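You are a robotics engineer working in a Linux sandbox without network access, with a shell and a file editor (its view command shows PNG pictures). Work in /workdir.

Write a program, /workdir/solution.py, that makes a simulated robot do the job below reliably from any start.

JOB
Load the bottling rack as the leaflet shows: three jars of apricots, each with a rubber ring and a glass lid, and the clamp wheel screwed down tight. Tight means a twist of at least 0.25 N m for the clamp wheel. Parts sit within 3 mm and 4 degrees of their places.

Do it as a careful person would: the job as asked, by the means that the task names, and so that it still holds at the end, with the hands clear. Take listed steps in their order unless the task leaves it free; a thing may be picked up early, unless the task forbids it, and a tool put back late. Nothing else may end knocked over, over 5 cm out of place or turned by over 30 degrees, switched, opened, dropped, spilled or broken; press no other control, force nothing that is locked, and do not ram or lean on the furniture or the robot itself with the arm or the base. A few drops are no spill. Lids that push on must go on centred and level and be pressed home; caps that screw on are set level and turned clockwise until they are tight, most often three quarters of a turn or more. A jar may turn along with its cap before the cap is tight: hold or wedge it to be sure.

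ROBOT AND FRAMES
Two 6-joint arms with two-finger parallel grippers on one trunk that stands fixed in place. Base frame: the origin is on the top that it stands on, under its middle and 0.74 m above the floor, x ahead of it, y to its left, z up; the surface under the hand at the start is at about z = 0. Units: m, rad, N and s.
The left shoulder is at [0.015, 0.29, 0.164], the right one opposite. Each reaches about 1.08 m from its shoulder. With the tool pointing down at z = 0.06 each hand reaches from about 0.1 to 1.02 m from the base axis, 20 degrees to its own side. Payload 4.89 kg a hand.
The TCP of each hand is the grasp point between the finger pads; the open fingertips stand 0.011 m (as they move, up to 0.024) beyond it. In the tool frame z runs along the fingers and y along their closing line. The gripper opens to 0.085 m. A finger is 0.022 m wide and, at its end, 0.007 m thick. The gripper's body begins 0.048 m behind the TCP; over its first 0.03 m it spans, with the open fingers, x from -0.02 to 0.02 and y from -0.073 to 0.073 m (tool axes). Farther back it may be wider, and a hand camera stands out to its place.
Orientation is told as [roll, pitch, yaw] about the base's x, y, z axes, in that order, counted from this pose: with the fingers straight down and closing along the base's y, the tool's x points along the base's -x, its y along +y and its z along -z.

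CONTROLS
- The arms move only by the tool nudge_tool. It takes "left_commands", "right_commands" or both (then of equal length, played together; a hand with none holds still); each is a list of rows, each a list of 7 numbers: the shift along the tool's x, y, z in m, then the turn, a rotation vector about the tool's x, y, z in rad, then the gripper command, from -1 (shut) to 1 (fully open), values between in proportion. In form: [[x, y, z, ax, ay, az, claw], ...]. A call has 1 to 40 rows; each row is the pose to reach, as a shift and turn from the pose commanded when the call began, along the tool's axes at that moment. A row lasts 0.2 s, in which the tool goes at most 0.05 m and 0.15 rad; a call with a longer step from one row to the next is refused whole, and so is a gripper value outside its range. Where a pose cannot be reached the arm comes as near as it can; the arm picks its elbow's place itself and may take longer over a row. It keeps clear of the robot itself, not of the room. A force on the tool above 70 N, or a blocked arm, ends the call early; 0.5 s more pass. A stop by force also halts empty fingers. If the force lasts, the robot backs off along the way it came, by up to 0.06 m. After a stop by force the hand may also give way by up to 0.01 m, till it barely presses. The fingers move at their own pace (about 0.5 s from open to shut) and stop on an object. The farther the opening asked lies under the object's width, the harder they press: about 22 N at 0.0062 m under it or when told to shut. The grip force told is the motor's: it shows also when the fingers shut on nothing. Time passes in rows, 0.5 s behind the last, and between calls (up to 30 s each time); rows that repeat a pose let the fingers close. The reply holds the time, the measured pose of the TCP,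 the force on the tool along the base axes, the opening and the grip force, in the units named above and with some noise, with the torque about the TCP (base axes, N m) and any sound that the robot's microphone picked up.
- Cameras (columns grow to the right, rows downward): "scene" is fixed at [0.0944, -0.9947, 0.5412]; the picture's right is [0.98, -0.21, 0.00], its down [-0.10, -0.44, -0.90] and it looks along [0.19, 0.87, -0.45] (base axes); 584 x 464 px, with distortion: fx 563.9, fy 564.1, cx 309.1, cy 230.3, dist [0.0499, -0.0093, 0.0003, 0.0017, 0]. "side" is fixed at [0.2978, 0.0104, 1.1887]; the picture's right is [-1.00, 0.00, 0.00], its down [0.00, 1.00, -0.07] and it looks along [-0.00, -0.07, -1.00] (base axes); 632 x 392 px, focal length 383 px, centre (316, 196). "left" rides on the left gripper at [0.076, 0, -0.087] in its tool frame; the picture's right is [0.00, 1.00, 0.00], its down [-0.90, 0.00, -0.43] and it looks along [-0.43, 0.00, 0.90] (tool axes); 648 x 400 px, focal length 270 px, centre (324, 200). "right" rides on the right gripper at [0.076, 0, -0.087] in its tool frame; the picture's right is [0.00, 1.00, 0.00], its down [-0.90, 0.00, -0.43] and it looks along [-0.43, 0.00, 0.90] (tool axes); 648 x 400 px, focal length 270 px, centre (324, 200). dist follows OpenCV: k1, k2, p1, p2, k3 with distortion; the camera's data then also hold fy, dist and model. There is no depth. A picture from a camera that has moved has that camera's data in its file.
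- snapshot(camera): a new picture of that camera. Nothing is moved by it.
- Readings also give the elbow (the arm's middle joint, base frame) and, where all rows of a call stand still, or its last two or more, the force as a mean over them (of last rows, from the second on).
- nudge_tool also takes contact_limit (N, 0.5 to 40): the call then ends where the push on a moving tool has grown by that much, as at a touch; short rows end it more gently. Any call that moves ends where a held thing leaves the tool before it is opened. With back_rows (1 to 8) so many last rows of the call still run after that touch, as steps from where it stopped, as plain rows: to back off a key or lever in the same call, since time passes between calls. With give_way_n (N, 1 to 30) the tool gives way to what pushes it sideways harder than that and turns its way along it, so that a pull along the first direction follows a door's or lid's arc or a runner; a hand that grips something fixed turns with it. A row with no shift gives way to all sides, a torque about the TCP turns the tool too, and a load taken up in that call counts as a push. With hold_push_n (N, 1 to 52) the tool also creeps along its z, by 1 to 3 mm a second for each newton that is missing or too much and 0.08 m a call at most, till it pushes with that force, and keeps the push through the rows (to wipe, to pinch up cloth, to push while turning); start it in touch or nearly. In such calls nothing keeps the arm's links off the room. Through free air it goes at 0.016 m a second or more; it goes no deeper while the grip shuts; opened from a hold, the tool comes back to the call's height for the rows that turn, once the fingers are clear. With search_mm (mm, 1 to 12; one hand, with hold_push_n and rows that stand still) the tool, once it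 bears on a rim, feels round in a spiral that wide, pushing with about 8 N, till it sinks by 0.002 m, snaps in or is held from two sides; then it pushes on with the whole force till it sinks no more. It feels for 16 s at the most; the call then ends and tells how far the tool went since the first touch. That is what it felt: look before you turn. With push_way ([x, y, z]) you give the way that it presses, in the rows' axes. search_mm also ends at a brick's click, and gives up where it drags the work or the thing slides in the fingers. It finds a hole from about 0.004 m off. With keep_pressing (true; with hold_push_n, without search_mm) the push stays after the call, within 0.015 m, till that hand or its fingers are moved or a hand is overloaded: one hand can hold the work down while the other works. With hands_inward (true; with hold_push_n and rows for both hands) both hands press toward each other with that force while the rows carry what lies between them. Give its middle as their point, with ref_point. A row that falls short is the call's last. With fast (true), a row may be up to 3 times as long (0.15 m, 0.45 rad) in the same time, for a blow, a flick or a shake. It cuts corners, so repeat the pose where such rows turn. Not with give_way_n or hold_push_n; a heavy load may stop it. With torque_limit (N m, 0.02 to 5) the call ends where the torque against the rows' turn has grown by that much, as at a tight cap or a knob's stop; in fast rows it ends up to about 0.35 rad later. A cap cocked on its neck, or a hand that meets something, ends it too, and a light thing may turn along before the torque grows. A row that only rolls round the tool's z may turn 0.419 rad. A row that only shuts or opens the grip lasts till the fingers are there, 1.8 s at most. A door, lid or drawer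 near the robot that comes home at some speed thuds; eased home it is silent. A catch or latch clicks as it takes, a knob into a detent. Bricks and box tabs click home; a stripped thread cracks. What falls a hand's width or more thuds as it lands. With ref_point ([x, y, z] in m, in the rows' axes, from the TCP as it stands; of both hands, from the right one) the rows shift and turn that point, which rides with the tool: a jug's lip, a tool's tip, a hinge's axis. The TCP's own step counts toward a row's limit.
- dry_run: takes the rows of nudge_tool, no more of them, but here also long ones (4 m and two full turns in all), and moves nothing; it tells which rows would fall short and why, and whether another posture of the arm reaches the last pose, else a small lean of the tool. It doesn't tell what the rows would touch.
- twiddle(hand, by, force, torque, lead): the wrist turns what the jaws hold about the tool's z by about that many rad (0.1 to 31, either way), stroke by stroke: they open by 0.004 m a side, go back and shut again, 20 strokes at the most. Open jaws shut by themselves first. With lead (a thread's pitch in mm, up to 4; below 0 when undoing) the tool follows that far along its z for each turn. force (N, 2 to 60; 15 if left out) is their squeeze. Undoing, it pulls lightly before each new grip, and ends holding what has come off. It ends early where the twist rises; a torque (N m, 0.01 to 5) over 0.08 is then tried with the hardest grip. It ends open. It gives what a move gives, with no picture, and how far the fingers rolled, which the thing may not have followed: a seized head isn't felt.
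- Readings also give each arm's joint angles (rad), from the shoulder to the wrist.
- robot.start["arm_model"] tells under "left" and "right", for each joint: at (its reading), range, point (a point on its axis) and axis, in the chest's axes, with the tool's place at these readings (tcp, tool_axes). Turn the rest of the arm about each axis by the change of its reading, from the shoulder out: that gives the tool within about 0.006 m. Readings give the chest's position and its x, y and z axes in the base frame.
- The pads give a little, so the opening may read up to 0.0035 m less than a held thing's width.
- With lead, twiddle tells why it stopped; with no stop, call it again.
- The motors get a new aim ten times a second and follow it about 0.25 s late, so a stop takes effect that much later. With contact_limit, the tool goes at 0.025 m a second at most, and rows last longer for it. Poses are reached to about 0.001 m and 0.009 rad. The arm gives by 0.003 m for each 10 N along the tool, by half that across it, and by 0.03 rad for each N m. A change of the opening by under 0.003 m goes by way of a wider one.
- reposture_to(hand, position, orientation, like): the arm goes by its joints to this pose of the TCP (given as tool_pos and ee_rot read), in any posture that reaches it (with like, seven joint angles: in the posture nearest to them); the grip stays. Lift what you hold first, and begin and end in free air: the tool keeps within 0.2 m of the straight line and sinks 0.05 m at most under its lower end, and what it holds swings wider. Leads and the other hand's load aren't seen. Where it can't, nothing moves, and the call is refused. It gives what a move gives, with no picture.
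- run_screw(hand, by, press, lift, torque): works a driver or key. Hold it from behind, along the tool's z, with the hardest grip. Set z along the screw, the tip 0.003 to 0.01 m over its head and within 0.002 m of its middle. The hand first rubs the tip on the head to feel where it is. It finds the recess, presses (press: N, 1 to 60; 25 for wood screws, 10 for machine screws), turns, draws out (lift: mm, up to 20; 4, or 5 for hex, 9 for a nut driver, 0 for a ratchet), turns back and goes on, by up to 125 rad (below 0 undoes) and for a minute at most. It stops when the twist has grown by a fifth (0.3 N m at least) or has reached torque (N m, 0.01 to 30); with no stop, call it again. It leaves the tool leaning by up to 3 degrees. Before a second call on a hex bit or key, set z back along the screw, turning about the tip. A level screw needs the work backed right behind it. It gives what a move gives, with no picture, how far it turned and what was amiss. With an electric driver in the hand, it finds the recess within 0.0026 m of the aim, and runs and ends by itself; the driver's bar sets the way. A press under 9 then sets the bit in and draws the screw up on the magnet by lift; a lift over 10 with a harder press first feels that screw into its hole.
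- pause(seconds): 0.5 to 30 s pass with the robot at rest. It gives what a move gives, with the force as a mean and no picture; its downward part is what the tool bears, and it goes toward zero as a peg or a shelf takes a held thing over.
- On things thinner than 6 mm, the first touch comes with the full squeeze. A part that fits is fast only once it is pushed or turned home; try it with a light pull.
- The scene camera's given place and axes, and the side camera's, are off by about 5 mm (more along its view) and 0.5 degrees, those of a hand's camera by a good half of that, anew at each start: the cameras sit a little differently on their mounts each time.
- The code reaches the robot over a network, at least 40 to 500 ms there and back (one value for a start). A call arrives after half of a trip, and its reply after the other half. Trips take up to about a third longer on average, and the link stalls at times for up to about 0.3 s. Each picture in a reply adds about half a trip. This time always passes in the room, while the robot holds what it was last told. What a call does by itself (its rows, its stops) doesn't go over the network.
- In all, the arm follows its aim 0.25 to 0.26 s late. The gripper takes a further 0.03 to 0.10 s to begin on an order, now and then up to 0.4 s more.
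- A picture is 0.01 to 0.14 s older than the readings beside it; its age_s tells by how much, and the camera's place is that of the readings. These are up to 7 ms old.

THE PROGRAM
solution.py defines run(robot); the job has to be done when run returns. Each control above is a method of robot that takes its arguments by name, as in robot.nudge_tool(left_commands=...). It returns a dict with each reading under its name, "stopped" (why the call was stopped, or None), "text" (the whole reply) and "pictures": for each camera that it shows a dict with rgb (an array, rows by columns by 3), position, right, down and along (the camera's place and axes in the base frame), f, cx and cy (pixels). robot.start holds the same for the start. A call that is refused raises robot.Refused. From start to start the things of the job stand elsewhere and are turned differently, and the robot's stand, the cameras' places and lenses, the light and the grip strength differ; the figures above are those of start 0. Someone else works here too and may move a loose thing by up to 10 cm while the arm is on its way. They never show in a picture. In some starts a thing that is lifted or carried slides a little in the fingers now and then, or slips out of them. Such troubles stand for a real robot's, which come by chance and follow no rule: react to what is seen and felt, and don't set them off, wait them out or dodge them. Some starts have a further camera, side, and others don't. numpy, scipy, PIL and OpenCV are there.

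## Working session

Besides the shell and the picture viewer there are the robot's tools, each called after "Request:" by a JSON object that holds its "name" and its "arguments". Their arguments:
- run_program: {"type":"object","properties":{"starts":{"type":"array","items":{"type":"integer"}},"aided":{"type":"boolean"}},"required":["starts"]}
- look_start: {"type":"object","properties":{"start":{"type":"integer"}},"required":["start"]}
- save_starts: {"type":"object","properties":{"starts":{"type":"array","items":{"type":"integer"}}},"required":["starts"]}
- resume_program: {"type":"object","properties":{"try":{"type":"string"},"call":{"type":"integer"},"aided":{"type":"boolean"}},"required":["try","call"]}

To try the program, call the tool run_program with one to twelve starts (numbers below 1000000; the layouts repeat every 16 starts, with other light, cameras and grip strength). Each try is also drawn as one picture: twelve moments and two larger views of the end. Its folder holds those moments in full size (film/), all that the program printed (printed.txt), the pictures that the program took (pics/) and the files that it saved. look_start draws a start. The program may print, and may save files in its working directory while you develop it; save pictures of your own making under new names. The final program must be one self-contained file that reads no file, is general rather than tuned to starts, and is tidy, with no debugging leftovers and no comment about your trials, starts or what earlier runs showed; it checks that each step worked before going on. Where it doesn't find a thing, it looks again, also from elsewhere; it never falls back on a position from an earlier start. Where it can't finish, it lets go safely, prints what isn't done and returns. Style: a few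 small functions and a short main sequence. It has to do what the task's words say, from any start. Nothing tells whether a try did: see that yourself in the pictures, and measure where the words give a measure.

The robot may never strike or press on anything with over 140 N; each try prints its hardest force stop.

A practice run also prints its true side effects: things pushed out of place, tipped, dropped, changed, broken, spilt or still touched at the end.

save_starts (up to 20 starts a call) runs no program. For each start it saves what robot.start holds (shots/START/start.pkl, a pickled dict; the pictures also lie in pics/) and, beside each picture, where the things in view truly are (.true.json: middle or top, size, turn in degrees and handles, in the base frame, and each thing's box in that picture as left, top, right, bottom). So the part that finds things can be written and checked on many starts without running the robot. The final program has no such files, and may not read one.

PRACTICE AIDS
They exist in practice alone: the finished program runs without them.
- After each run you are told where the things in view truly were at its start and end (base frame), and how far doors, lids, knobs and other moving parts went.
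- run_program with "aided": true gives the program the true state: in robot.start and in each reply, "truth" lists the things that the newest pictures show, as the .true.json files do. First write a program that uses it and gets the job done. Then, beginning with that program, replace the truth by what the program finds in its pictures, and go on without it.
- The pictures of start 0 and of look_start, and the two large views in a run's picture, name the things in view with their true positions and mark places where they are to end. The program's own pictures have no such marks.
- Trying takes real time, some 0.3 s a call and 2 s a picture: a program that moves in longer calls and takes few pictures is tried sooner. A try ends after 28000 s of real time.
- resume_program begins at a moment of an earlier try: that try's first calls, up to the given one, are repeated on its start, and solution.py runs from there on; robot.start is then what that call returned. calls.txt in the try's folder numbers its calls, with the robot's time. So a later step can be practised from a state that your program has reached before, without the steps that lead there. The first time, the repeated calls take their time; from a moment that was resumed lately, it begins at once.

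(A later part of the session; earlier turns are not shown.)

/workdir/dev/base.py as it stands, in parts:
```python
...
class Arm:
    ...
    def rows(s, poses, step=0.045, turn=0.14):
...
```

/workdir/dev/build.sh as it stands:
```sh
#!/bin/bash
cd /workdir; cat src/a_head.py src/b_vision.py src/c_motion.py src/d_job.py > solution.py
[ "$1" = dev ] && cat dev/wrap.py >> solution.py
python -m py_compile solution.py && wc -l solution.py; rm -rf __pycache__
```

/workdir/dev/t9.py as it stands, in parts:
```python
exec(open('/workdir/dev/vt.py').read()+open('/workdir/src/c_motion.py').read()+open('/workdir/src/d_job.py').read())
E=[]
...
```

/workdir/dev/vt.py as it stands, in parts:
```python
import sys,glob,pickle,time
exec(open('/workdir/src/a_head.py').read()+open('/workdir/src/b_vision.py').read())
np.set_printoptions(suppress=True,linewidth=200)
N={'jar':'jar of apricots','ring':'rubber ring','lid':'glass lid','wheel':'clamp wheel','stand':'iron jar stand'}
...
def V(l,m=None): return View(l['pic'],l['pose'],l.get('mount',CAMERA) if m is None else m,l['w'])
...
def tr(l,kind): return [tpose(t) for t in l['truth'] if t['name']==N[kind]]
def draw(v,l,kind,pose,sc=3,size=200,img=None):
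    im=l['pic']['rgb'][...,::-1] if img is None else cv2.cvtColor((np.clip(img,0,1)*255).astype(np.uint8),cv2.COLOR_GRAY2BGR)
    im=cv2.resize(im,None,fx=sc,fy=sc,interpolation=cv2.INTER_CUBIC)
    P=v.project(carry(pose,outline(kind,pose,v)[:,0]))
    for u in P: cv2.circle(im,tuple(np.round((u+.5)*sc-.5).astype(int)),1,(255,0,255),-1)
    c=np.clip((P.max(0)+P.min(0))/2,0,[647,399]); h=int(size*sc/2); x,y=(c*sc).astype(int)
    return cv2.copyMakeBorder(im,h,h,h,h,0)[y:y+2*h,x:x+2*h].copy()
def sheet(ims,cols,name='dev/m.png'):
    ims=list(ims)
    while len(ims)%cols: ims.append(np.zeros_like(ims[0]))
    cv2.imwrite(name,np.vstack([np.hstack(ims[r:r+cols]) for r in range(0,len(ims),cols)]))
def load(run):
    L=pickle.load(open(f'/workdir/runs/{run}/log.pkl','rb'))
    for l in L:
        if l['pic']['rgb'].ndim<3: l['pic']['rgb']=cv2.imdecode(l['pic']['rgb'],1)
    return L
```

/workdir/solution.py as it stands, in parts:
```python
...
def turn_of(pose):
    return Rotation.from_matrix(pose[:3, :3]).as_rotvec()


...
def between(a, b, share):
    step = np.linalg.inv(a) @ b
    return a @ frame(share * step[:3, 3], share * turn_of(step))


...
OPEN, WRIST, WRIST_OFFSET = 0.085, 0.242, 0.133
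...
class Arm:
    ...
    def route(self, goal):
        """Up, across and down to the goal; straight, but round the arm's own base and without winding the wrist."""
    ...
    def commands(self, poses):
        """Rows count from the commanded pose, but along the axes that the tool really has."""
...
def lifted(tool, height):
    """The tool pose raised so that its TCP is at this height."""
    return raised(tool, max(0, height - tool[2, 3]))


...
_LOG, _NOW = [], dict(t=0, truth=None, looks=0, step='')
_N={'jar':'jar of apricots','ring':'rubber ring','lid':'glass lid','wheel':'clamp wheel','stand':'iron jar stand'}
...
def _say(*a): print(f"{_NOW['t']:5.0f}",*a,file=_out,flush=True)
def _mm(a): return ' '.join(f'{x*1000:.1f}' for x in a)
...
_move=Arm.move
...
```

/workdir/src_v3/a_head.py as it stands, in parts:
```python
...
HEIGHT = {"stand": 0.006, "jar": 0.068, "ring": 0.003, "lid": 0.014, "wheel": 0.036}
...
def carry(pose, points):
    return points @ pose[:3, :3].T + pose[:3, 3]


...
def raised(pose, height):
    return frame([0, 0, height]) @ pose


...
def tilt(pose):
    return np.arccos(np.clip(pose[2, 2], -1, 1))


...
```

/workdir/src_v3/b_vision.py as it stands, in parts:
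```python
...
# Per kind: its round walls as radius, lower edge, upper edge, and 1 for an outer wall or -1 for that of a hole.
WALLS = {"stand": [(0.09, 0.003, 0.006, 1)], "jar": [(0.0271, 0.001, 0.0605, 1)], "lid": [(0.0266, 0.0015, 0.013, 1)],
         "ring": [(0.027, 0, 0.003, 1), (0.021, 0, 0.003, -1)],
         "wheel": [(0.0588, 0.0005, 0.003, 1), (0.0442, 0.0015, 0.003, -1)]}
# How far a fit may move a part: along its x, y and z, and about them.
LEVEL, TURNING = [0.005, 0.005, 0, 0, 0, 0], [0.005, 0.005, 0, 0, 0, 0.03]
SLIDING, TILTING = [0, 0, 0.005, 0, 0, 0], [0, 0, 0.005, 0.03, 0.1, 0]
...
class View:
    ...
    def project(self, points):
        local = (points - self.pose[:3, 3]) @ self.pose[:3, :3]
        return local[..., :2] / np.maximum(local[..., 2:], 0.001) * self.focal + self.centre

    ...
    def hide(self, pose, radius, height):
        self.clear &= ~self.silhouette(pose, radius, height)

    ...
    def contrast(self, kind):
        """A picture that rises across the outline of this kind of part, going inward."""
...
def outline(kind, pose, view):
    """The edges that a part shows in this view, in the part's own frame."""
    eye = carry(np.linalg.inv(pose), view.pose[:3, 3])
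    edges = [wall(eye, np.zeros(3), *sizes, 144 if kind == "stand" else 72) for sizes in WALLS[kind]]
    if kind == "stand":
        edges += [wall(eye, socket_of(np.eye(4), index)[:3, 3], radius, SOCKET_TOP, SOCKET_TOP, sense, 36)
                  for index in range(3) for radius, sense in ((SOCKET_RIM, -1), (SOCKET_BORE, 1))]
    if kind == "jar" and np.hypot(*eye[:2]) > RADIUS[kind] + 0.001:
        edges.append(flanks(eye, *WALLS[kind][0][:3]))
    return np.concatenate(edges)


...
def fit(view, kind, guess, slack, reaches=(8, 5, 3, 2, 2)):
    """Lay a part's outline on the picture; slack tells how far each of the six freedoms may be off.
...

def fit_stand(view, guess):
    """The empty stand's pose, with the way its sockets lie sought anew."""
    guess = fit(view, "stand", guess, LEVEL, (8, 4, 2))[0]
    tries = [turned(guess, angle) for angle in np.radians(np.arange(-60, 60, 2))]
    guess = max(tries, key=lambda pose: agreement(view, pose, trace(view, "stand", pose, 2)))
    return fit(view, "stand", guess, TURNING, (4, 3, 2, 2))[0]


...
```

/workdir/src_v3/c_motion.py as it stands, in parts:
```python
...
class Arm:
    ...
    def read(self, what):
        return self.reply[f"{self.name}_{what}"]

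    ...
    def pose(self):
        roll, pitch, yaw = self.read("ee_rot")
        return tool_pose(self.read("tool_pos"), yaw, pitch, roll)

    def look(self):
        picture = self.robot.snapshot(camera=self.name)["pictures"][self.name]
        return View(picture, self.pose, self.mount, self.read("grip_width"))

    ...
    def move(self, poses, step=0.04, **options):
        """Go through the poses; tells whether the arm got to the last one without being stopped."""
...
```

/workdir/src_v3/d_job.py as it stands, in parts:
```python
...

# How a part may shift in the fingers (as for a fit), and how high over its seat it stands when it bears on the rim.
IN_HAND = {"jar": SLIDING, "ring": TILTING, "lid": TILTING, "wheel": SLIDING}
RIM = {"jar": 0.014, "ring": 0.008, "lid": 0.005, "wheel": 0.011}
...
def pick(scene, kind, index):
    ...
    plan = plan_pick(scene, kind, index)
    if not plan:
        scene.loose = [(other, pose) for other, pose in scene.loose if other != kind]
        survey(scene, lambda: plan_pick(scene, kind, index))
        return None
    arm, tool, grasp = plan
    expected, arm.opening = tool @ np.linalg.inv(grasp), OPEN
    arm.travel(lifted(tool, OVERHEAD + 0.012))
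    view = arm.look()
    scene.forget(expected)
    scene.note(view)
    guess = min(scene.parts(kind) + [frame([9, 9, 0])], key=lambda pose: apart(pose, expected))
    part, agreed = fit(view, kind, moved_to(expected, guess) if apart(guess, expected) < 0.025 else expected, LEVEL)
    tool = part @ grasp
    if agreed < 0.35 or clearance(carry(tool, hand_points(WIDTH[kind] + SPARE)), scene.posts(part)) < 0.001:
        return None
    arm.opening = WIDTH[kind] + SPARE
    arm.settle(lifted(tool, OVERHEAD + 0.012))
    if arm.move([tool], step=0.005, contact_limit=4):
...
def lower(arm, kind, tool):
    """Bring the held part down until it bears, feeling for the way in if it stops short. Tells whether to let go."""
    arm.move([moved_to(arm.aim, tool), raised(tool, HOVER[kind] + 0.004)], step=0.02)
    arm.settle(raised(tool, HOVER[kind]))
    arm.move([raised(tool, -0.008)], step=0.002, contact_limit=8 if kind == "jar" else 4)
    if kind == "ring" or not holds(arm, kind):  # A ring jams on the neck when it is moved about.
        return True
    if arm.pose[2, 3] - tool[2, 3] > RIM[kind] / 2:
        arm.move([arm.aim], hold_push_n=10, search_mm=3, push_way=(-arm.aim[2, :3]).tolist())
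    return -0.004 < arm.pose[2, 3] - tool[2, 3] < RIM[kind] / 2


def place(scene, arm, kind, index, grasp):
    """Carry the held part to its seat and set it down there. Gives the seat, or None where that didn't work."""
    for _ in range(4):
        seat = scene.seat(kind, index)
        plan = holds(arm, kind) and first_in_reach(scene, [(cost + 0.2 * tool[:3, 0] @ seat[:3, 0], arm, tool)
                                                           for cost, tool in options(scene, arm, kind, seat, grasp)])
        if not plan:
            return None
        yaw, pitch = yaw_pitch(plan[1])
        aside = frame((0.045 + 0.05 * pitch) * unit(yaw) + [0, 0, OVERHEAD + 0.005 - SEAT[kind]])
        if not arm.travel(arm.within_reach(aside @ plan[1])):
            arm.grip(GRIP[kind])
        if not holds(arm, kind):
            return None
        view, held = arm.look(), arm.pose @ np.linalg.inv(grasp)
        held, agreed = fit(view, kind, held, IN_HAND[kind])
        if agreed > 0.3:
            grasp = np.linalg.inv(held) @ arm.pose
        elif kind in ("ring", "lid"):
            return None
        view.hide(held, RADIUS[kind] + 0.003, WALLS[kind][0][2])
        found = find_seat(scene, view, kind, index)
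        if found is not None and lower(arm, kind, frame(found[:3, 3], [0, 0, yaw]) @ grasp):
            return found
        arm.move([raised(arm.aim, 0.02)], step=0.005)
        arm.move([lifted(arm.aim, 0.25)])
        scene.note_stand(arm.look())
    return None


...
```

View /workdir/runs/018_start24/film.png

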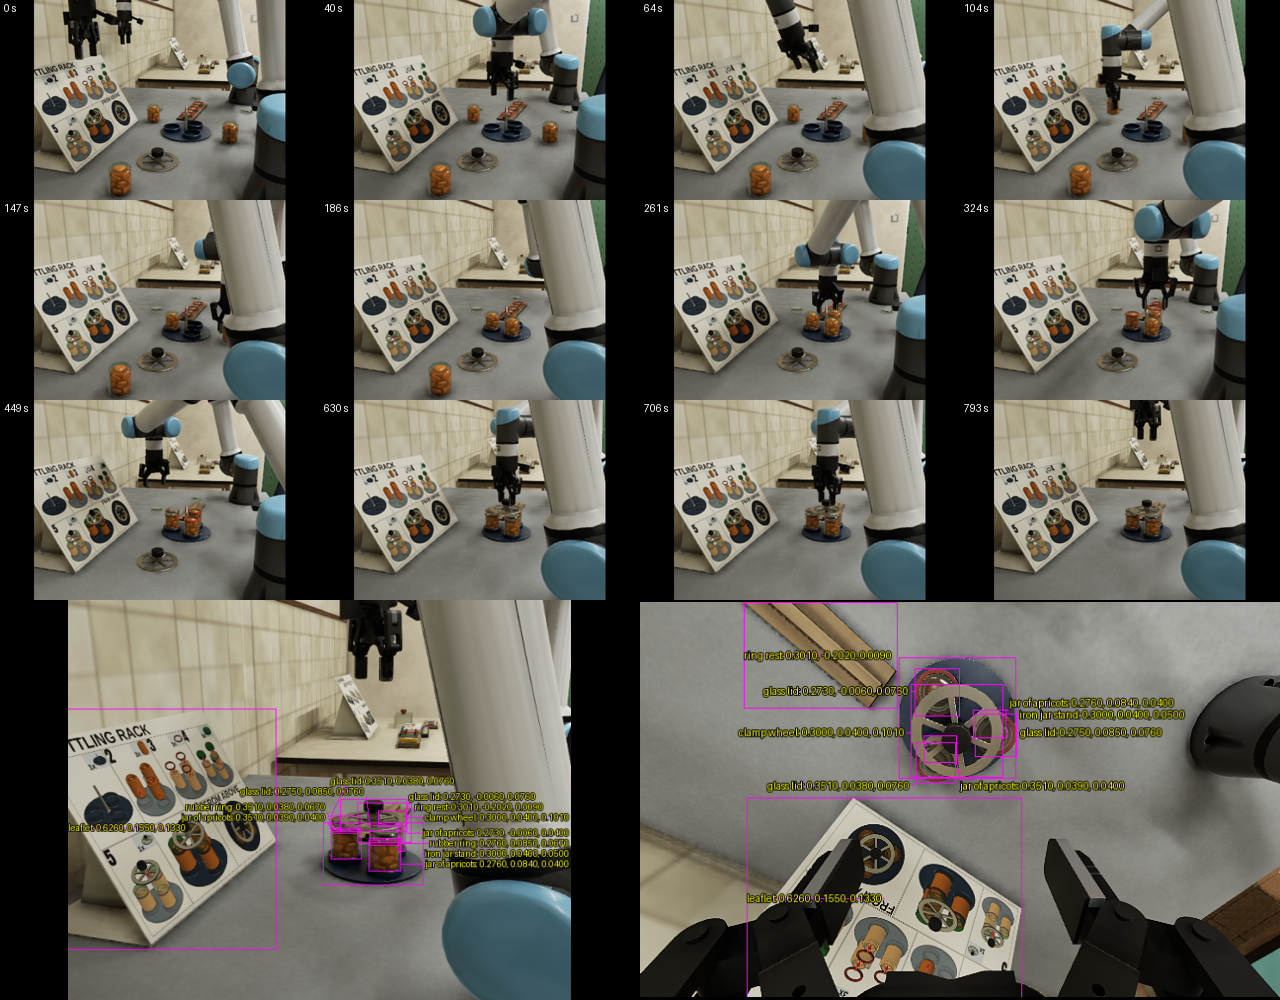

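```bash
cd /workdir; echo "-- 17"; sed -n '/== jar 2/,/== ring 0/p' runs/018_start17/trace.txt | sed "s/the force on the tool changed by as much/T/; s/it sank and bears again.*touch:/S/" | cut -c1-150 | head -36; for s in 19 21; do echo "-- $s"; grep -B5 -A1 "lower False" runs/018_start$s/trace.txt | sed "s/the force on the tool changed by as much/T/; s/it sank and bears again.*touch:/S/" | cut -c1-150; done; echo "-- 20";  grep -B9 -A3 " squeeze done" runs/018_start20/trace.txt | cut -c1-150
```

```text
-- 17
  190 == jar 2
  190 plan_pick right [0.47 1.42 0.05 1.74 0.  ] at 129.7 49.6 46.2
  193   [19] pick jar q 0.77 at 131.4 47.9 0.0 d -5.4 2.8 0.0 tilt 0.0 | err -0.6 -0.1 0.0 ttilt 0
  207   [20] pick jar q 0.74 at 131.6 47.9 0.0 d -0.2 -0.0 0.0 tilt 0.0 | err -0.4 -0.1 0.0 ttilt 0
  210 pick held -0.7 0.0 46.7 w 0.0535
  220   [21] place jar q 0.23 at 327.9 -117.2 121.8 d 0.0 0.0 1.2 tilt 0.2 | err -0.2 -1.1 15.8 ttilt 0
  220   [21] find_seat stand q 0.61 at 359.0 -25.6 0.0 d -1.8 0.6 0.0 tilt 0.0 | err -1.0 0.4 -0.0 ttilt 0
  228   move lower right at 336.1 -71.2 72.6 off -0.3 0.4 27.9 F [-0.4, 1.2, -1.7] Tz -0.01 w 0.053 T 
  234   move lower right at 336.8 -74.2 73.0 off 0.7 -3.0 0.4 F [0.0, 0.4, -1.7] Tz 0.03 w 0.053 S [0.0007, -0.0033, 0.0008]']
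  234 lower False 0.4 -2.6 20.3
  240   [23] place jar q 0.30 at 328.2 -117.6 120.4 d -0.0 0.0 0.3 tilt 0.2 | err 0.2 -0.5 19.4 ttilt 0
  240   [23] find_seat stand q 0.61 at 359.1 -25.4 0.0 d -0.5 0.5 0.0 tilt 0.0 | err -0.9 0.6 -0.0 ttilt 0
  248   move lower right at 336.1 -71.8 72.3 off -0.1 -0.4 27.6 F [-1.1, 0.3, -1.2] Tz 0.01 w 0.053 T 
  254   move lower right at 336.7 -74.5 72.9 off 0.6 -2.7 0.6 F [-0.3, 1.5, -2.0] Tz 0.01 w 0.053 S [0.0007, -0.0027, 0.0006]']
  254 lower False 0.5 -3.1 20.2
  260   move travel right at 329.7 -114.2 167.2 off 2.5 1.3 0.5 F [0.1, 0.0, -2.6] Tz -0.01 w 0.053  
  260   [25] place jar q 0.21 at 329.8 -114.7 120.0 d 0.0 0.0 -0.5 tilt 0.3 | err -0.4 -0.8 19.0 ttilt 0
  260   [25] find_seat stand q 0.58 at 359.1 -25.6 0.0 d -0.2 0.0 0.0 tilt 0.0 | err -0.9 0.4 -0.0 ttilt 0
  262   move lower right at 335.3 -74.3 82.8 off -0.8 -2.9 -0.9 F [0.5, 3.5, -1.2] Tz -0.01 w 0.053  
  267   move lower right at 335.8 -71.1 72.7 off -0.3 0.3 28.0 F [-0.3, 0.4, -2.2] Tz 0.02 w 0.053 T 
  284   move lower right at 334.4 -72.9 72.3 off -1.4 -1.8 -0.4 F [3.0, -4.2, 4.9] Tz -0.05 w 0.053  ['the right tool went since the first touch: [-0.
  284 lower False -1.7 -1.5 19.6
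  286   move place right at 332.9 -71.8 89.4 off -1.7 0.9 -2.9 F [0.1, 0.0, -1.3] Tz 0.0 w 0.053  
  290   [27] place jar q 0.22 at 327.6 -116.9 121.3 d -0.0 0.0 0.9 tilt 0.3 | err -0.4 -0.8 20.3 ttilt 0
  290   [27] find_seat stand q 0.64 at 358.0 -25.6 0.0 d -1.2 0.0 0.0 tilt 0.0 | err -1.0 0.4 -0.0 ttilt 0
  294   move settle right at 335.6 -70.9 83.4 off 0.5 0.4 3.7 F [-2.4, -5.8, 10.9] Tz -0.04 w 0.053  
  295   move settle right at 335.7 -71.1 83.3 off 0.6 0.2 3.6 F [-6.2, -4.2, 18.6] Tz -0.02 w 0.053  
  296   move settle right at 335.1 -71.6 72.2 off -0.0 -0.3 -7.5 F [-2.1, 0.6, 2.1] Tz -0.01 w 0.053  
  297   move lower right at 335.0 -71.7 72.2 off -0.1 -0.4 27.5 F [0.4, 0.1, -0.2] Tz -0.01 w 0.053 T 
  303   move lower right at 336.2 -74.1 72.8 off 1.2 -2.4 0.6 F [-0.2, 1.3, -1.6] Tz 0.03 w 0.053 S [0.0012, -0.0024, 0.0006]']
  303 lower False 1.1 -2.8 20.1
  306 place FAILED
  318   move set_aside right at 200.1 100.0 66.3 off 0.4 0.6 29.6 F [0.0, -1.0, -1.9] Tz 0.06 w 0.053 T 
  318 set_aside done
  324 plan_pick right [ 0.54  1.31  0.05 -0.01  0.  ] at 200.7 101.0 46.2
  328   [30] pick jar q 0.97 at 199.8 100.3 0.0 d -4.2 0.0 0.0 tilt 0.0 | err -0.2 0.3 0.0 ttilt 0
-- 19
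  294   [24] pick jar q 0.93 at 63.8 558.9 0.0 d 0.3 0.0 -0.0 tilt 0.0 | err -0.2 0.9 0.0 ttilt 0
  297 pick held -15.8 -0.0 42.0 w 0.054
  306   [25] place jar q 0.51 at 193.7 89.5 109.7 d 0.0 0.0 -8.1 tilt 0.0 | err -0.3 0.5 -4.3 ttilt 1
  306   [25] find_seat stand q 0.46 at 258.7 195.8 0.0 d 0.3 -0.9 0.0 tilt 0.0 | err -0.3 -1.2 -0.0 ttilt 0
  316   move lower left at 216.2 151.4 53.0 off 1.0 1.3 3.9 F [0.2, -0.1, -0.3] Tz -0.03 w 0.0529 T 
  316 lower False 1.0 1.3 -4.1
  320   move place left at 214.6 153.4 248.7 off -1.0 2.2 -1.3 F [0.1, -0.2, -1.9] Tz 0.0 w 0.0529  
  322   move travel left at 192.9 77.6 171.7 off 3.4 0.7 0.6 F [-0.3, 0.2, -1.9] Tz 0.0 w 0.0529  
  322   [27] place jar q 0.51 at 197.1 89.8 120.6 d 0.0 -0.0 0.0 tilt 0.0 | err 0.1 0.8 -4.4 ttilt 0
  322   [27] find_seat stand q 0.49 at 259.1 195.9 0.0 d 0.5 -0.2 0.0 tilt 0.0 | err 0.1 -1.1 -0.0 ttilt 0
  326   move lower left at 214.0 146.7 87.4 off -1.2 -3.3 -0.7 F [0.1, 0.1, -1.3] Tz -0.01 w 0.0529  
  333   move lower left at 215.2 150.7 52.7 off -0.0 0.7 3.6 F [-1.0, 0.8, -0.7] Tz 0.01 w 0.0529 T 
  333 lower False -0.0 0.7 -4.4
  337   move place left at 217.3 151.4 252.3 off 2.2 0.4 2.3 F [-0.1, 0.1, -1.7] Tz -0.01 w 0.0529  
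  339   move travel left at 186.5 75.6 168.7 off -2.7 -1.4 -2.4 F [0.0, 0.5, -2.0] Tz 0.04 w 0.0529  
  339   [29] place jar q 0.47 at 190.6 87.8 117.6 d 0.0 0.0 -0.0 tilt 0.3 | err -0.3 0.8 -4.4 ttilt 0
  339   [29] find_seat stand q 0.46 at 258.9 195.9 0.0 d 0.1 -0.2 0.0 tilt 0.0 | err -0.1 -1.1 -0.0 ttilt 0
  351   move lower left at 215.9 149.1 52.8 off 0.7 -0.9 3.7 F [0.3, 0.0, 0.1] Tz 0.0 w 0.0529 T 
  351 lower False 0.7 -0.9 -4.3
  357   move travel left at 186.8 76.5 172.1 off -2.3 -0.4 1.0 F [-0.1, 0.0, -1.3] Tz 0.0 w 0.0529  
-- 21
  388   [30] place lid q 0.52 at 400.2 11.4 120.6 d 0.0 0.0 -0.4 tilt 12.3 | err 1.4 -0.5 -0.5 ttilt 1
  388   [30] find_seat stand q 0.43 at 305.2 0.1 0.0 d 0.8 0.3 0.0 tilt 0.0 | err 0.2 0.1 -0.0 ttilt 0
  388   [30] find_seat ring q 0.74 at 356.5 0.9 66.0 d -0.2 0.7 0.0 tilt 0.0 | err 0.5 -0.1 -0.5 ttilt 0
  396   move lower right at 351.5 4.4 97.6 off -0.6 0.3 13.2 F [-0.1, -0.4, 0.2] Tz 0.0 w 0.0536 T 
  414   move lower right at 350.8 4.0 96.1 off -0.7 -0.4 -1.5 F [1.9, 1.5, 7.7] Tz -0.02 w 0.0536  ['the right tool went since the first touch: [-0.00
  414 lower False -1.3 -0.1 3.7
  415   move place right at 349.8 1.9 112.7 off -1.2 -2.2 -3.8 F [0.3, 0.1, -1.0] Tz 0.0 w 0.0536  
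-- 20
  385 pick held -0.1 0.0 16.0 w 0.0532
  389   [25] place ring q 0.56 at 210.5 89.7 119.8 d 0.0 -0.0 0.9 tilt 2.4 | err -0.6 -0.3 1.3 ttilt 3
  389   [25] find_seat stand q 0.49 at 215.8 85.9 0.0 d -0.8 0.0 0.0 tilt 0.0 | err -0.2 -0.1 0.0 ttilt 0
  389   [25] find_seat jar q 0.85 at 178.6 122.2 6.0 d 0.1 0.4 0.0 tilt 0.0 | err 0.6 -0.8 0.0 ttilt 0
  392   move lower left at 178.9 125.8 96.6 off -0.1 3.0 -0.5 F [-0.2, -0.4, -0.7] Tz 0.01 w 0.0532  
  395   move lower left at 179.6 121.2 87.8 off 0.6 -1.6 14.7 F [-0.4, -0.3, 1.2] Tz -0.01 w 0.0527 the force on the tool changed by as much 
  395 lower True 0.6 -1.6 6.7
  406   move feel_top left at 179.0 122.2 95.0 off 0.4 0.0 12.3 F [-1.0, 0.0, 0.5] Tz 0.01 w 0.046 the force on the tool changed by as much 
  408 feel_top 4.3
  420 squeeze done
  428   move feel_top left at 178.4 121.7 90.8 off -0.2 -0.5 8.1 F [-0.4, 0.5, 1.2] Tz -0.01 w 0.0461 the force on the tool changed by as much 
  430 feel_top 0.1
  430 == ring 2
```

```bash
cd /workdir; python - <<'EOF'
p='src/d_job.py'; s=open(p).read()
def rep(a,b):
    global s
    assert s.count(a)==1,(s.count(a),a)
    s=s.replace(a,b)
def cut(a,b,new):
    global s
    i=s.index(a); j=s.index(b,i); s=s[:i]+new+s[j:]
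cut('# How a part may shift in the fingers','RIM =','''# How high over its seat a part stands when it bears on the rim, and from how high it is let down with care.
''')
rep('''    arm.move([raised(tool, -0.008)], step=0.002, contact_limit=8 if kind == "jar" else 4)
''','''    borne = not arm.move([raised(tool, -0.012)], step=0.002, contact_limit=8 if kind == "jar" else 4)
''')
rep('''    return -0.004 < arm.pose[2, 3] - tool[2, 3] < RIM[kind] / 2
''','''    return borne and (-0.003 if kind == "wheel" else -1) < arm.pose[2, 3] - tool[2, 3] < RIM[kind] / 2
''')
rep('''        view, held = arm.look(), arm.pose @ np.linalg.inv(grasp)
        held, agreed = fit(view, kind, held, IN_HAND[kind])
''','''        view = arm.look()
        held, agreed = fit_held(view, kind, arm.pose @ np.linalg.inv(grasp))
''')
open(p,'w').write(s)
p='src/b_vision.py'; s=open(p).read()
rep('''def fit_stand(''','''def fit_held(view, kind, guess):
    """A held part's pose; it may have slid down in the fingers, or tipped between them."""
    fits = [fit(view, kind, raised(guess, -slide), SLIDING) for slide in np.arange(0, HEIGHT[kind] / 3, 0.007)]
    tipped, agreed = fit(view, kind, guess, TILTING)
    return max(fits + [(tipped, agreed - 0.15)], key=lambda found: found[1])


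def fit_stand(''')
open(p,'w').write(s)
EOF
cat > dev/t13.py <<'EOF'
exec(open('/workdir/dev/vt.py').read())
import os,collections
R=collections.defaultdict(list)
for run in sorted(os.path.basename(d) for d in glob.glob('/workdir/runs/018_*')):
    L=load(run)
    for i,l in enumerate(L):
        if l['tag']!='place' or not l['fits']: continue
        f=l['fits'][0]; kind=f['kind']; p,q=fit_held(V(l),kind,f['guess'])
        c=carry(p,np.array([0,0,HEIGHT[kind]/2])); t=min((t for t in l['truth'] if t['name']==N[kind]),key=lambda t:np.linalg.norm(t['centre']-c))
        e=(c-t['centre'])*1e3; R[kind].append((q,e[2],np.degrees(tilt(p))-t['tilt'],np.hypot(*e[:2])))
        if q<.36 or abs(e[2])>3.5 or abs(R[kind][-1][2])>4: print(run,i,kind,f'q {q:.2f} old {f["q"]:.2f} err',e.round(1),'tilt',np.degrees(tilt(p)).round(1),t['tilt'],'slide',((p-f['guess'])[2,3]*1e3).round(1))
for k,a in R.items():
    a=np.array(a); print(k,len(a),'q',np.percentile(a[:,0],[0,20,50]).round(2),'dz',np.percentile(a[:,1],[0,10,50,90,100]).round(1),'xy',np.percentile(a[:,3],[50,90,100]).round(1))
EOF
timeout 550 python dev/t13.py 2>&1 | cut -c1-200 | tail -30
```

```text
018_start16 14 jar q 0.60 old 0.60 err [-0.1 -0.6  5.3] tilt 0.2 0 slide 5.3
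018_start16 17 jar q 0.60 old 0.36 err [ 3.1  4.4 -0.3] tilt 8.0 1 slide 0.4
018_start16 20 jar q 0.37 old 0.36 err [-6.2 -6.7  7.5] tilt 15.0 1 slide 8.9
018_start16 35 lid q 0.46 old 0.61 err [ 0.7 -1.1 -0.8] tilt 5.1 0 slide -1.2
018_start17 15 jar q 0.53 old 0.37 err [ 0.8 -0.5  4.9] tilt 0.3 0 slide 4.7
018_start17 18 jar q 0.46 old 0.46 err [-0.2 -0.3  5. ] tilt 0.3 0 slide -6.3
018_start17 32 jar q 0.54 old 0.47 err [-0.5 -4.   1.5] tilt 5.4 0 slide 1.2
018_start17 38 ring q 0.29 old 0.44 err [-0.1  0.4  0.3] tilt 11.4 14 slide 3.7
018_start18 15 jar q 0.59 old 0.44 err [-3.1  1.6  1.1] tilt 5.3 0 slide 1.3
018_start20 19 jar q 0.64 old 0.64 err [-0.1 -0.1  4.2] tilt 0.2 0 slide 3.8
018_start21 18 jar q 0.37 old 0.17 err [-0.9 -3.9  1.7] tilt 8.2 0 slide 2.0
018_start23 19 jar q 0.62 old 0.33 err [-0.1  0.2  4.2] tilt 0.3 0 slide 4.1
018_start23 32 ring q 0.50 old 0.42 err [-0.4  0.3  3.7] tilt 0.4 1 slide 3.3
018_start23 41 lid q 0.81 old 0.96 err [ 0.8 -0.4  2.1] tilt 5.0 0 slide 1.7
018_start24 15 jar q 0.54 old 0.46 err [-2.4  2.6  1.1] tilt 6.0 0 slide 0.9
018_start24 24 ring q 0.31 old 0.42 err [-0.4  0.6  0.9] tilt 0.2 4 slide 1.6
018_start24 27 ring q 0.30 old 0.45 err [0.4 0.2 2.5] tilt 6.3 3 slide 2.2
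018_start25 13 jar q 0.59 old 0.37 err [-0.3 -0.2  4.4] tilt 0.4 0 slide 4.8
018_start25 37 lid q 0.52 old 0.67 err [-0.9 -0.3 -0.4] tilt 4.4 0 slide -0.2
018_start25 43 wheel q 0.34 old 0.34 err [ 0.4 -0.2 -0.5] tilt 0.2 0 slide 0.0
018_start26 12 jar q 0.45 old 0.45 err [-0.  -0.5  6.3] tilt 0.2 0 slide 6.1
018_start26 26 ring q 0.36 old 0.45 err [0.2 0.2 1.8] tilt 0.3 4 slide 1.7
018_start27 17 jar q 0.53 old 0.41 err [-3.2  2.7  0.3] tilt 6.9 0 slide 0.2
018_start27 38 lid q 0.60 old 0.75 err [-0. -1. -3.] tilt 4.2 0 slide -2.5
jar 43 q [0.37 0.54 0.65] dz [-1.2 -0.3  2.4  4.8  7.5] xy [0.6 3.9 9.1]
ring 36 q [0.29 0.39 0.44] dz [-1.6 -0.3  0.2  2.6  3.7] xy [0.5 0.8 1.5]
lid 37 q [0.46 0.58 0.69] dz [-3.  -1.1 -0.   0.9  2.1] xy [0.5 1.  1.3]
wheel 12 q [0.34 0.44 0.47] dz [-0.5 -0.2  0.1  0.7  0.9] xy [0.6 0.8 0.8]
```

```bash
cd /workdir; python - <<'EOF'
exec(open('/workdir/dev/vt.py').read())
ims=[]
for run,i in (('018_start26',12),('018_start16',20),('018_start17',21)):
    l=load(run)[i]; v=V(l); t=max(tr(l,'jar'),key=lambda p:p[2,3])
    ims.append(draw(v,l,'jar',t,sc=2,size=220)); ims.append(draw(v,l,'jar',t,sc=2,size=220,img=v.contrast('jar')))
sheet(ims[::2]+ims[1::2],3,'/tmp/o.png')
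EOF
```

```text
(no output)
```

View /tmp/o.png

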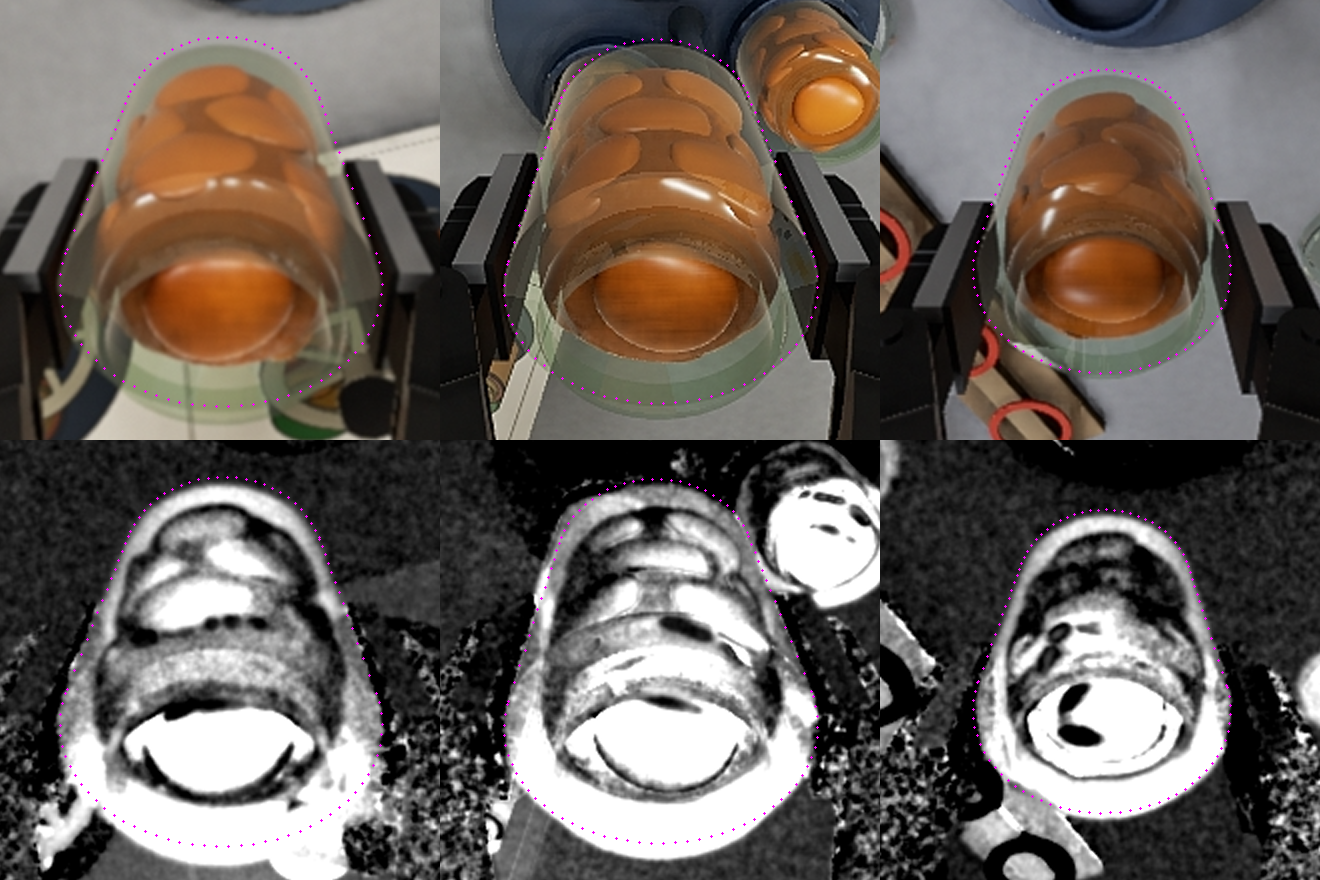

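```bash
cd /workdir; python - <<'EOF'
p='src/b_vision.py'; s=open(p).read()
def rep(a,b):
    global s
    assert s.count(a)==1,(s.count(a),a)
    s=s.replace(a,b)
rep('''WALLS = {"stand": [(0.09, 0.003, 0.006, 1)], "jar": [(0.0271, 0.001, 0.0605, 1)], "lid": [(0.0266, 0.0015, 0.013, 1)],
''','''WALLS = {"stand": [(0.09, 0.003, 0.006, 1)],
         "jar": [(0.0271, 0.001, 0.0605, 1), (0.02, 0.068, 0.068, 1)],
         "lid": [(0.0266, 0.0015, 0.013, 1)],
''')
rep('''    return np.concatenate(edges)
''','''    edges = np.concatenate(edges)
    if kind == "jar":  # Its neck shows only where it stands out from its body.
        pixels = view.project(carry(pose, edges[:, 0])).astype(np.float32)
        hull = cv2.convexHull(pixels)
        edges = edges[[cv2.pointPolygonTest(hull, pixel.tolist(), True) < 0.2 for pixel in pixels]]
    return edges
''')
rep('''    tipped, agreed = fit(view, kind, guess, TILTING)
    return max(fits + [(tipped, agreed - 0.15)], key=lambda found: found[1])
''','''    slid = max(fits, key=lambda found: found[1])
    tipped = fit(view, kind, guess, TILTING) if kind in ("ring", "lid") else slid
    return tipped if tipped[1] > slid[1] + 0.2 else slid
''')
open(p,'w').write(s)
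EOF
cat > dev/t14.py <<'EOF'
exec(open('/workdir/dev/vt.py').read())
import os,collections
D=[]
for run in sorted(os.path.basename(d) for d in glob.glob('/workdir/runs/018_*')):
    for i,l in enumerate(load(run)):
        F=[f for f in l['fits'] if f['kind']=='jar' and f['q']>.2]
        if F: 
            v=V(l)
            if F[0]['who']=='find_seat': v.hide(l['fits'][0]['pose'],.03,.003)
            D.append((run,i,l,v,F[0]))
for name,W in (('old',[(0.0271,0.001,0.0605,1)]),('neck',[(0.0271,0.001,0.0605,1),(.02,.068,.068,1)]),('neck2',[(0.0270,0.002,0.060,1),(.02,.068,.068,1)])):
    WALLS['jar']=W; R=collections.defaultdict(list)
    for run,i,l,v,f in D:
        p,q=fit_held(v,'jar',f['guess']) if f['who']=='place' else fit(v,'jar',f['guess'],LEVEL)
        c=carry(p,np.array([0,0,.034])); t=min((t for t in l['truth'] if t['name']==N['jar']),key=lambda t:np.linalg.norm(t['centre']-c))
        e=(c-t['centre'])*1e3; k=f['who']+('low' if l['pose'][2,3]<.08 else ''); R[k].append((q,e[2],np.hypot(*e[:2]),e@l['pose'][:3,0]))
    for k,a in R.items():
        a=np.array(a); print(name,k,len(a),'q',np.percentile(a[:,0],[0,20,50]).round(2),'dz',np.percentile(a[:,1],[0,10,50,90,100]).round(1),'xy',np.percentile(a[:,2],[50,90,100]).round(1),'tool x bias',a[:,3].mean().round(2))
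EOF
timeout 570 python dev/t14.py 2>&1 | cut -c1-200 | tail -30
```

```text
old pick 39 q [0.47 0.78 0.87] dz [0. 0. 0. 0. 0.] xy [0.5 0.8 1. ] tool x bias -0.12
old picklow 38 q [0.4  0.54 0.59] dz [0. 0. 0. 0. 0.] xy [1.  1.5 1.8] tool x bias -0.85
old place 42 q [0.36 0.46 0.61] dz [-5.  -0.2  2.5  4.4  6.3] xy [0.6 0.9 1.6] tool x bias -0.52
old find_seat 36 q [0.74 0.81 0.88] dz [-0. -0. -0.  0.  0.] xy [0.6 1.  1.4] tool x bias -0.28
neck pick 39 q [0.47 0.78 0.87] dz [0. 0. 0. 0. 0.] xy [0.5 0.8 1. ] tool x bias -0.12
neck picklow 38 q [0.47 0.66 0.72] dz [0. 0. 0. 0. 0.] xy [0.6 1.  1.3] tool x bias -0.32
neck place 42 q [0.34 0.43 0.56] dz [-5.  -1.   0.4  4.5  5.5] xy [0.6 0.9 1.6] tool x bias -0.52
neck find_seat 36 q [0.74 0.81 0.88] dz [-0. -0. -0.  0.  0.] xy [0.6 1.  1.4] tool x bias -0.28
neck2 pick 39 q [0.44 0.73 0.83] dz [0. 0. 0. 0. 0.] xy [0.6 0.9 1. ] tool x bias -0.34
neck2 picklow 38 q [0.43 0.63 0.7 ] dz [0. 0. 0. 0. 0.] xy [0.6 1.  1.3] tool x bias -0.35
neck2 place 42 q [0.39 0.49 0.56] dz [-4.3 -1.  -0.   3.3  5. ] xy [0.6 0.9 1.6] tool x bias -0.47
neck2 find_seat 36 q [0.62 0.82 0.88] dz [-0. -0. -0.  0.  0.] xy [0.6 1.1 1.3] tool x bias -0.36
```

```bash
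cd /workdir; cat > dev/drop.py <<'EOF'


# ======== drop test: opens the fingers once per part, somewhere along the carry
import random
_DONE=set(); _travel=Arm.travel; _RNG=random.Random()
def _t(self,goal):
    kind=_NOW['step'].split(' ')[0]
    if sys._getframe(1).f_code.co_name!='place' or _NOW['step'] in _DONE or kind not in DROP: return _travel(self,goal)
    _DONE.add(_NOW['step']); poses=self.route(goal); rows=[]
    for start,g in zip([self.aim]+poses,poses):
        ch=np.linalg.inv(start)@g; n=1+int(max(np.linalg.norm(ch[:3,3])/.04,np.linalg.norm(turn_of(ch))/.14)); rows+=[between(start,g,(k+1)/n) for k in range(n)]
    k=_RNG.randrange(len(rows)+1); rows+=rows[-1:]*3
    if k>30: _move(self,rows[:k-8]); rows=rows[k-8:]; k=8
    c=self.commands(rows[:k+3]); R=c[self.name+'_commands']
    for r in R[k:]: r[6]=1.0
    self.reply=self.robot.nudge_tool(**c); self.aim=self.pose; at=self.pose[:3,3]
    self.opening=OPEN; _move(self,[lifted(self.aim,.2)]); self.robot.pause(seconds=2)
    T=self.robot.snapshot(camera=self.name)['truth']+self.robot.snapshot(camera='scene')['truth']; T=[t for t in T if t['name']==_N[kind]]
    t=min(T,key=lambda t:np.linalg.norm(np.array(t['centre'][:2])-at[:2]),default=None)
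    _say('DROP',_NOW['step'],f'row {k}/{len(rows)-3} at',_mm(at),'->',t and (_mm(t['centre']),'tilt',t['tilt'],'from stand',round(1000*np.hypot(*(np.array(t['centre'][:2])-_SC[0].stand[:2,3])))))
    return False
Arm.travel=_t
_mount=mount; _SC=[None]
def mount(scene,kind,index):
    _SC[0]=scene; _RNG.seed(int(scene.arms[0].robot.start['left_tool_pos'][0]*1e4+scene.arms[0].robot.start['pictures']['left']['rgb'].sum())*31+len(kind)*7+index+ord(kind[0]))
    try: _mount(scene,kind,index); _say('RESULT',kind,index,'ok')
    except Stuck as e:
        _say('RESULT',kind,index,'STUCK',e)
        if kind=='jar': raise
def tighten(scene): pass
EOF
dev/build.sh dev; cat dev/drop.py >> solution.py; echo 'DROP=("ring","lid","wheel")' >> solution.py; python -m py_compile solution.py; rm -rf __pycache__
```

```text
971 solution.py
```

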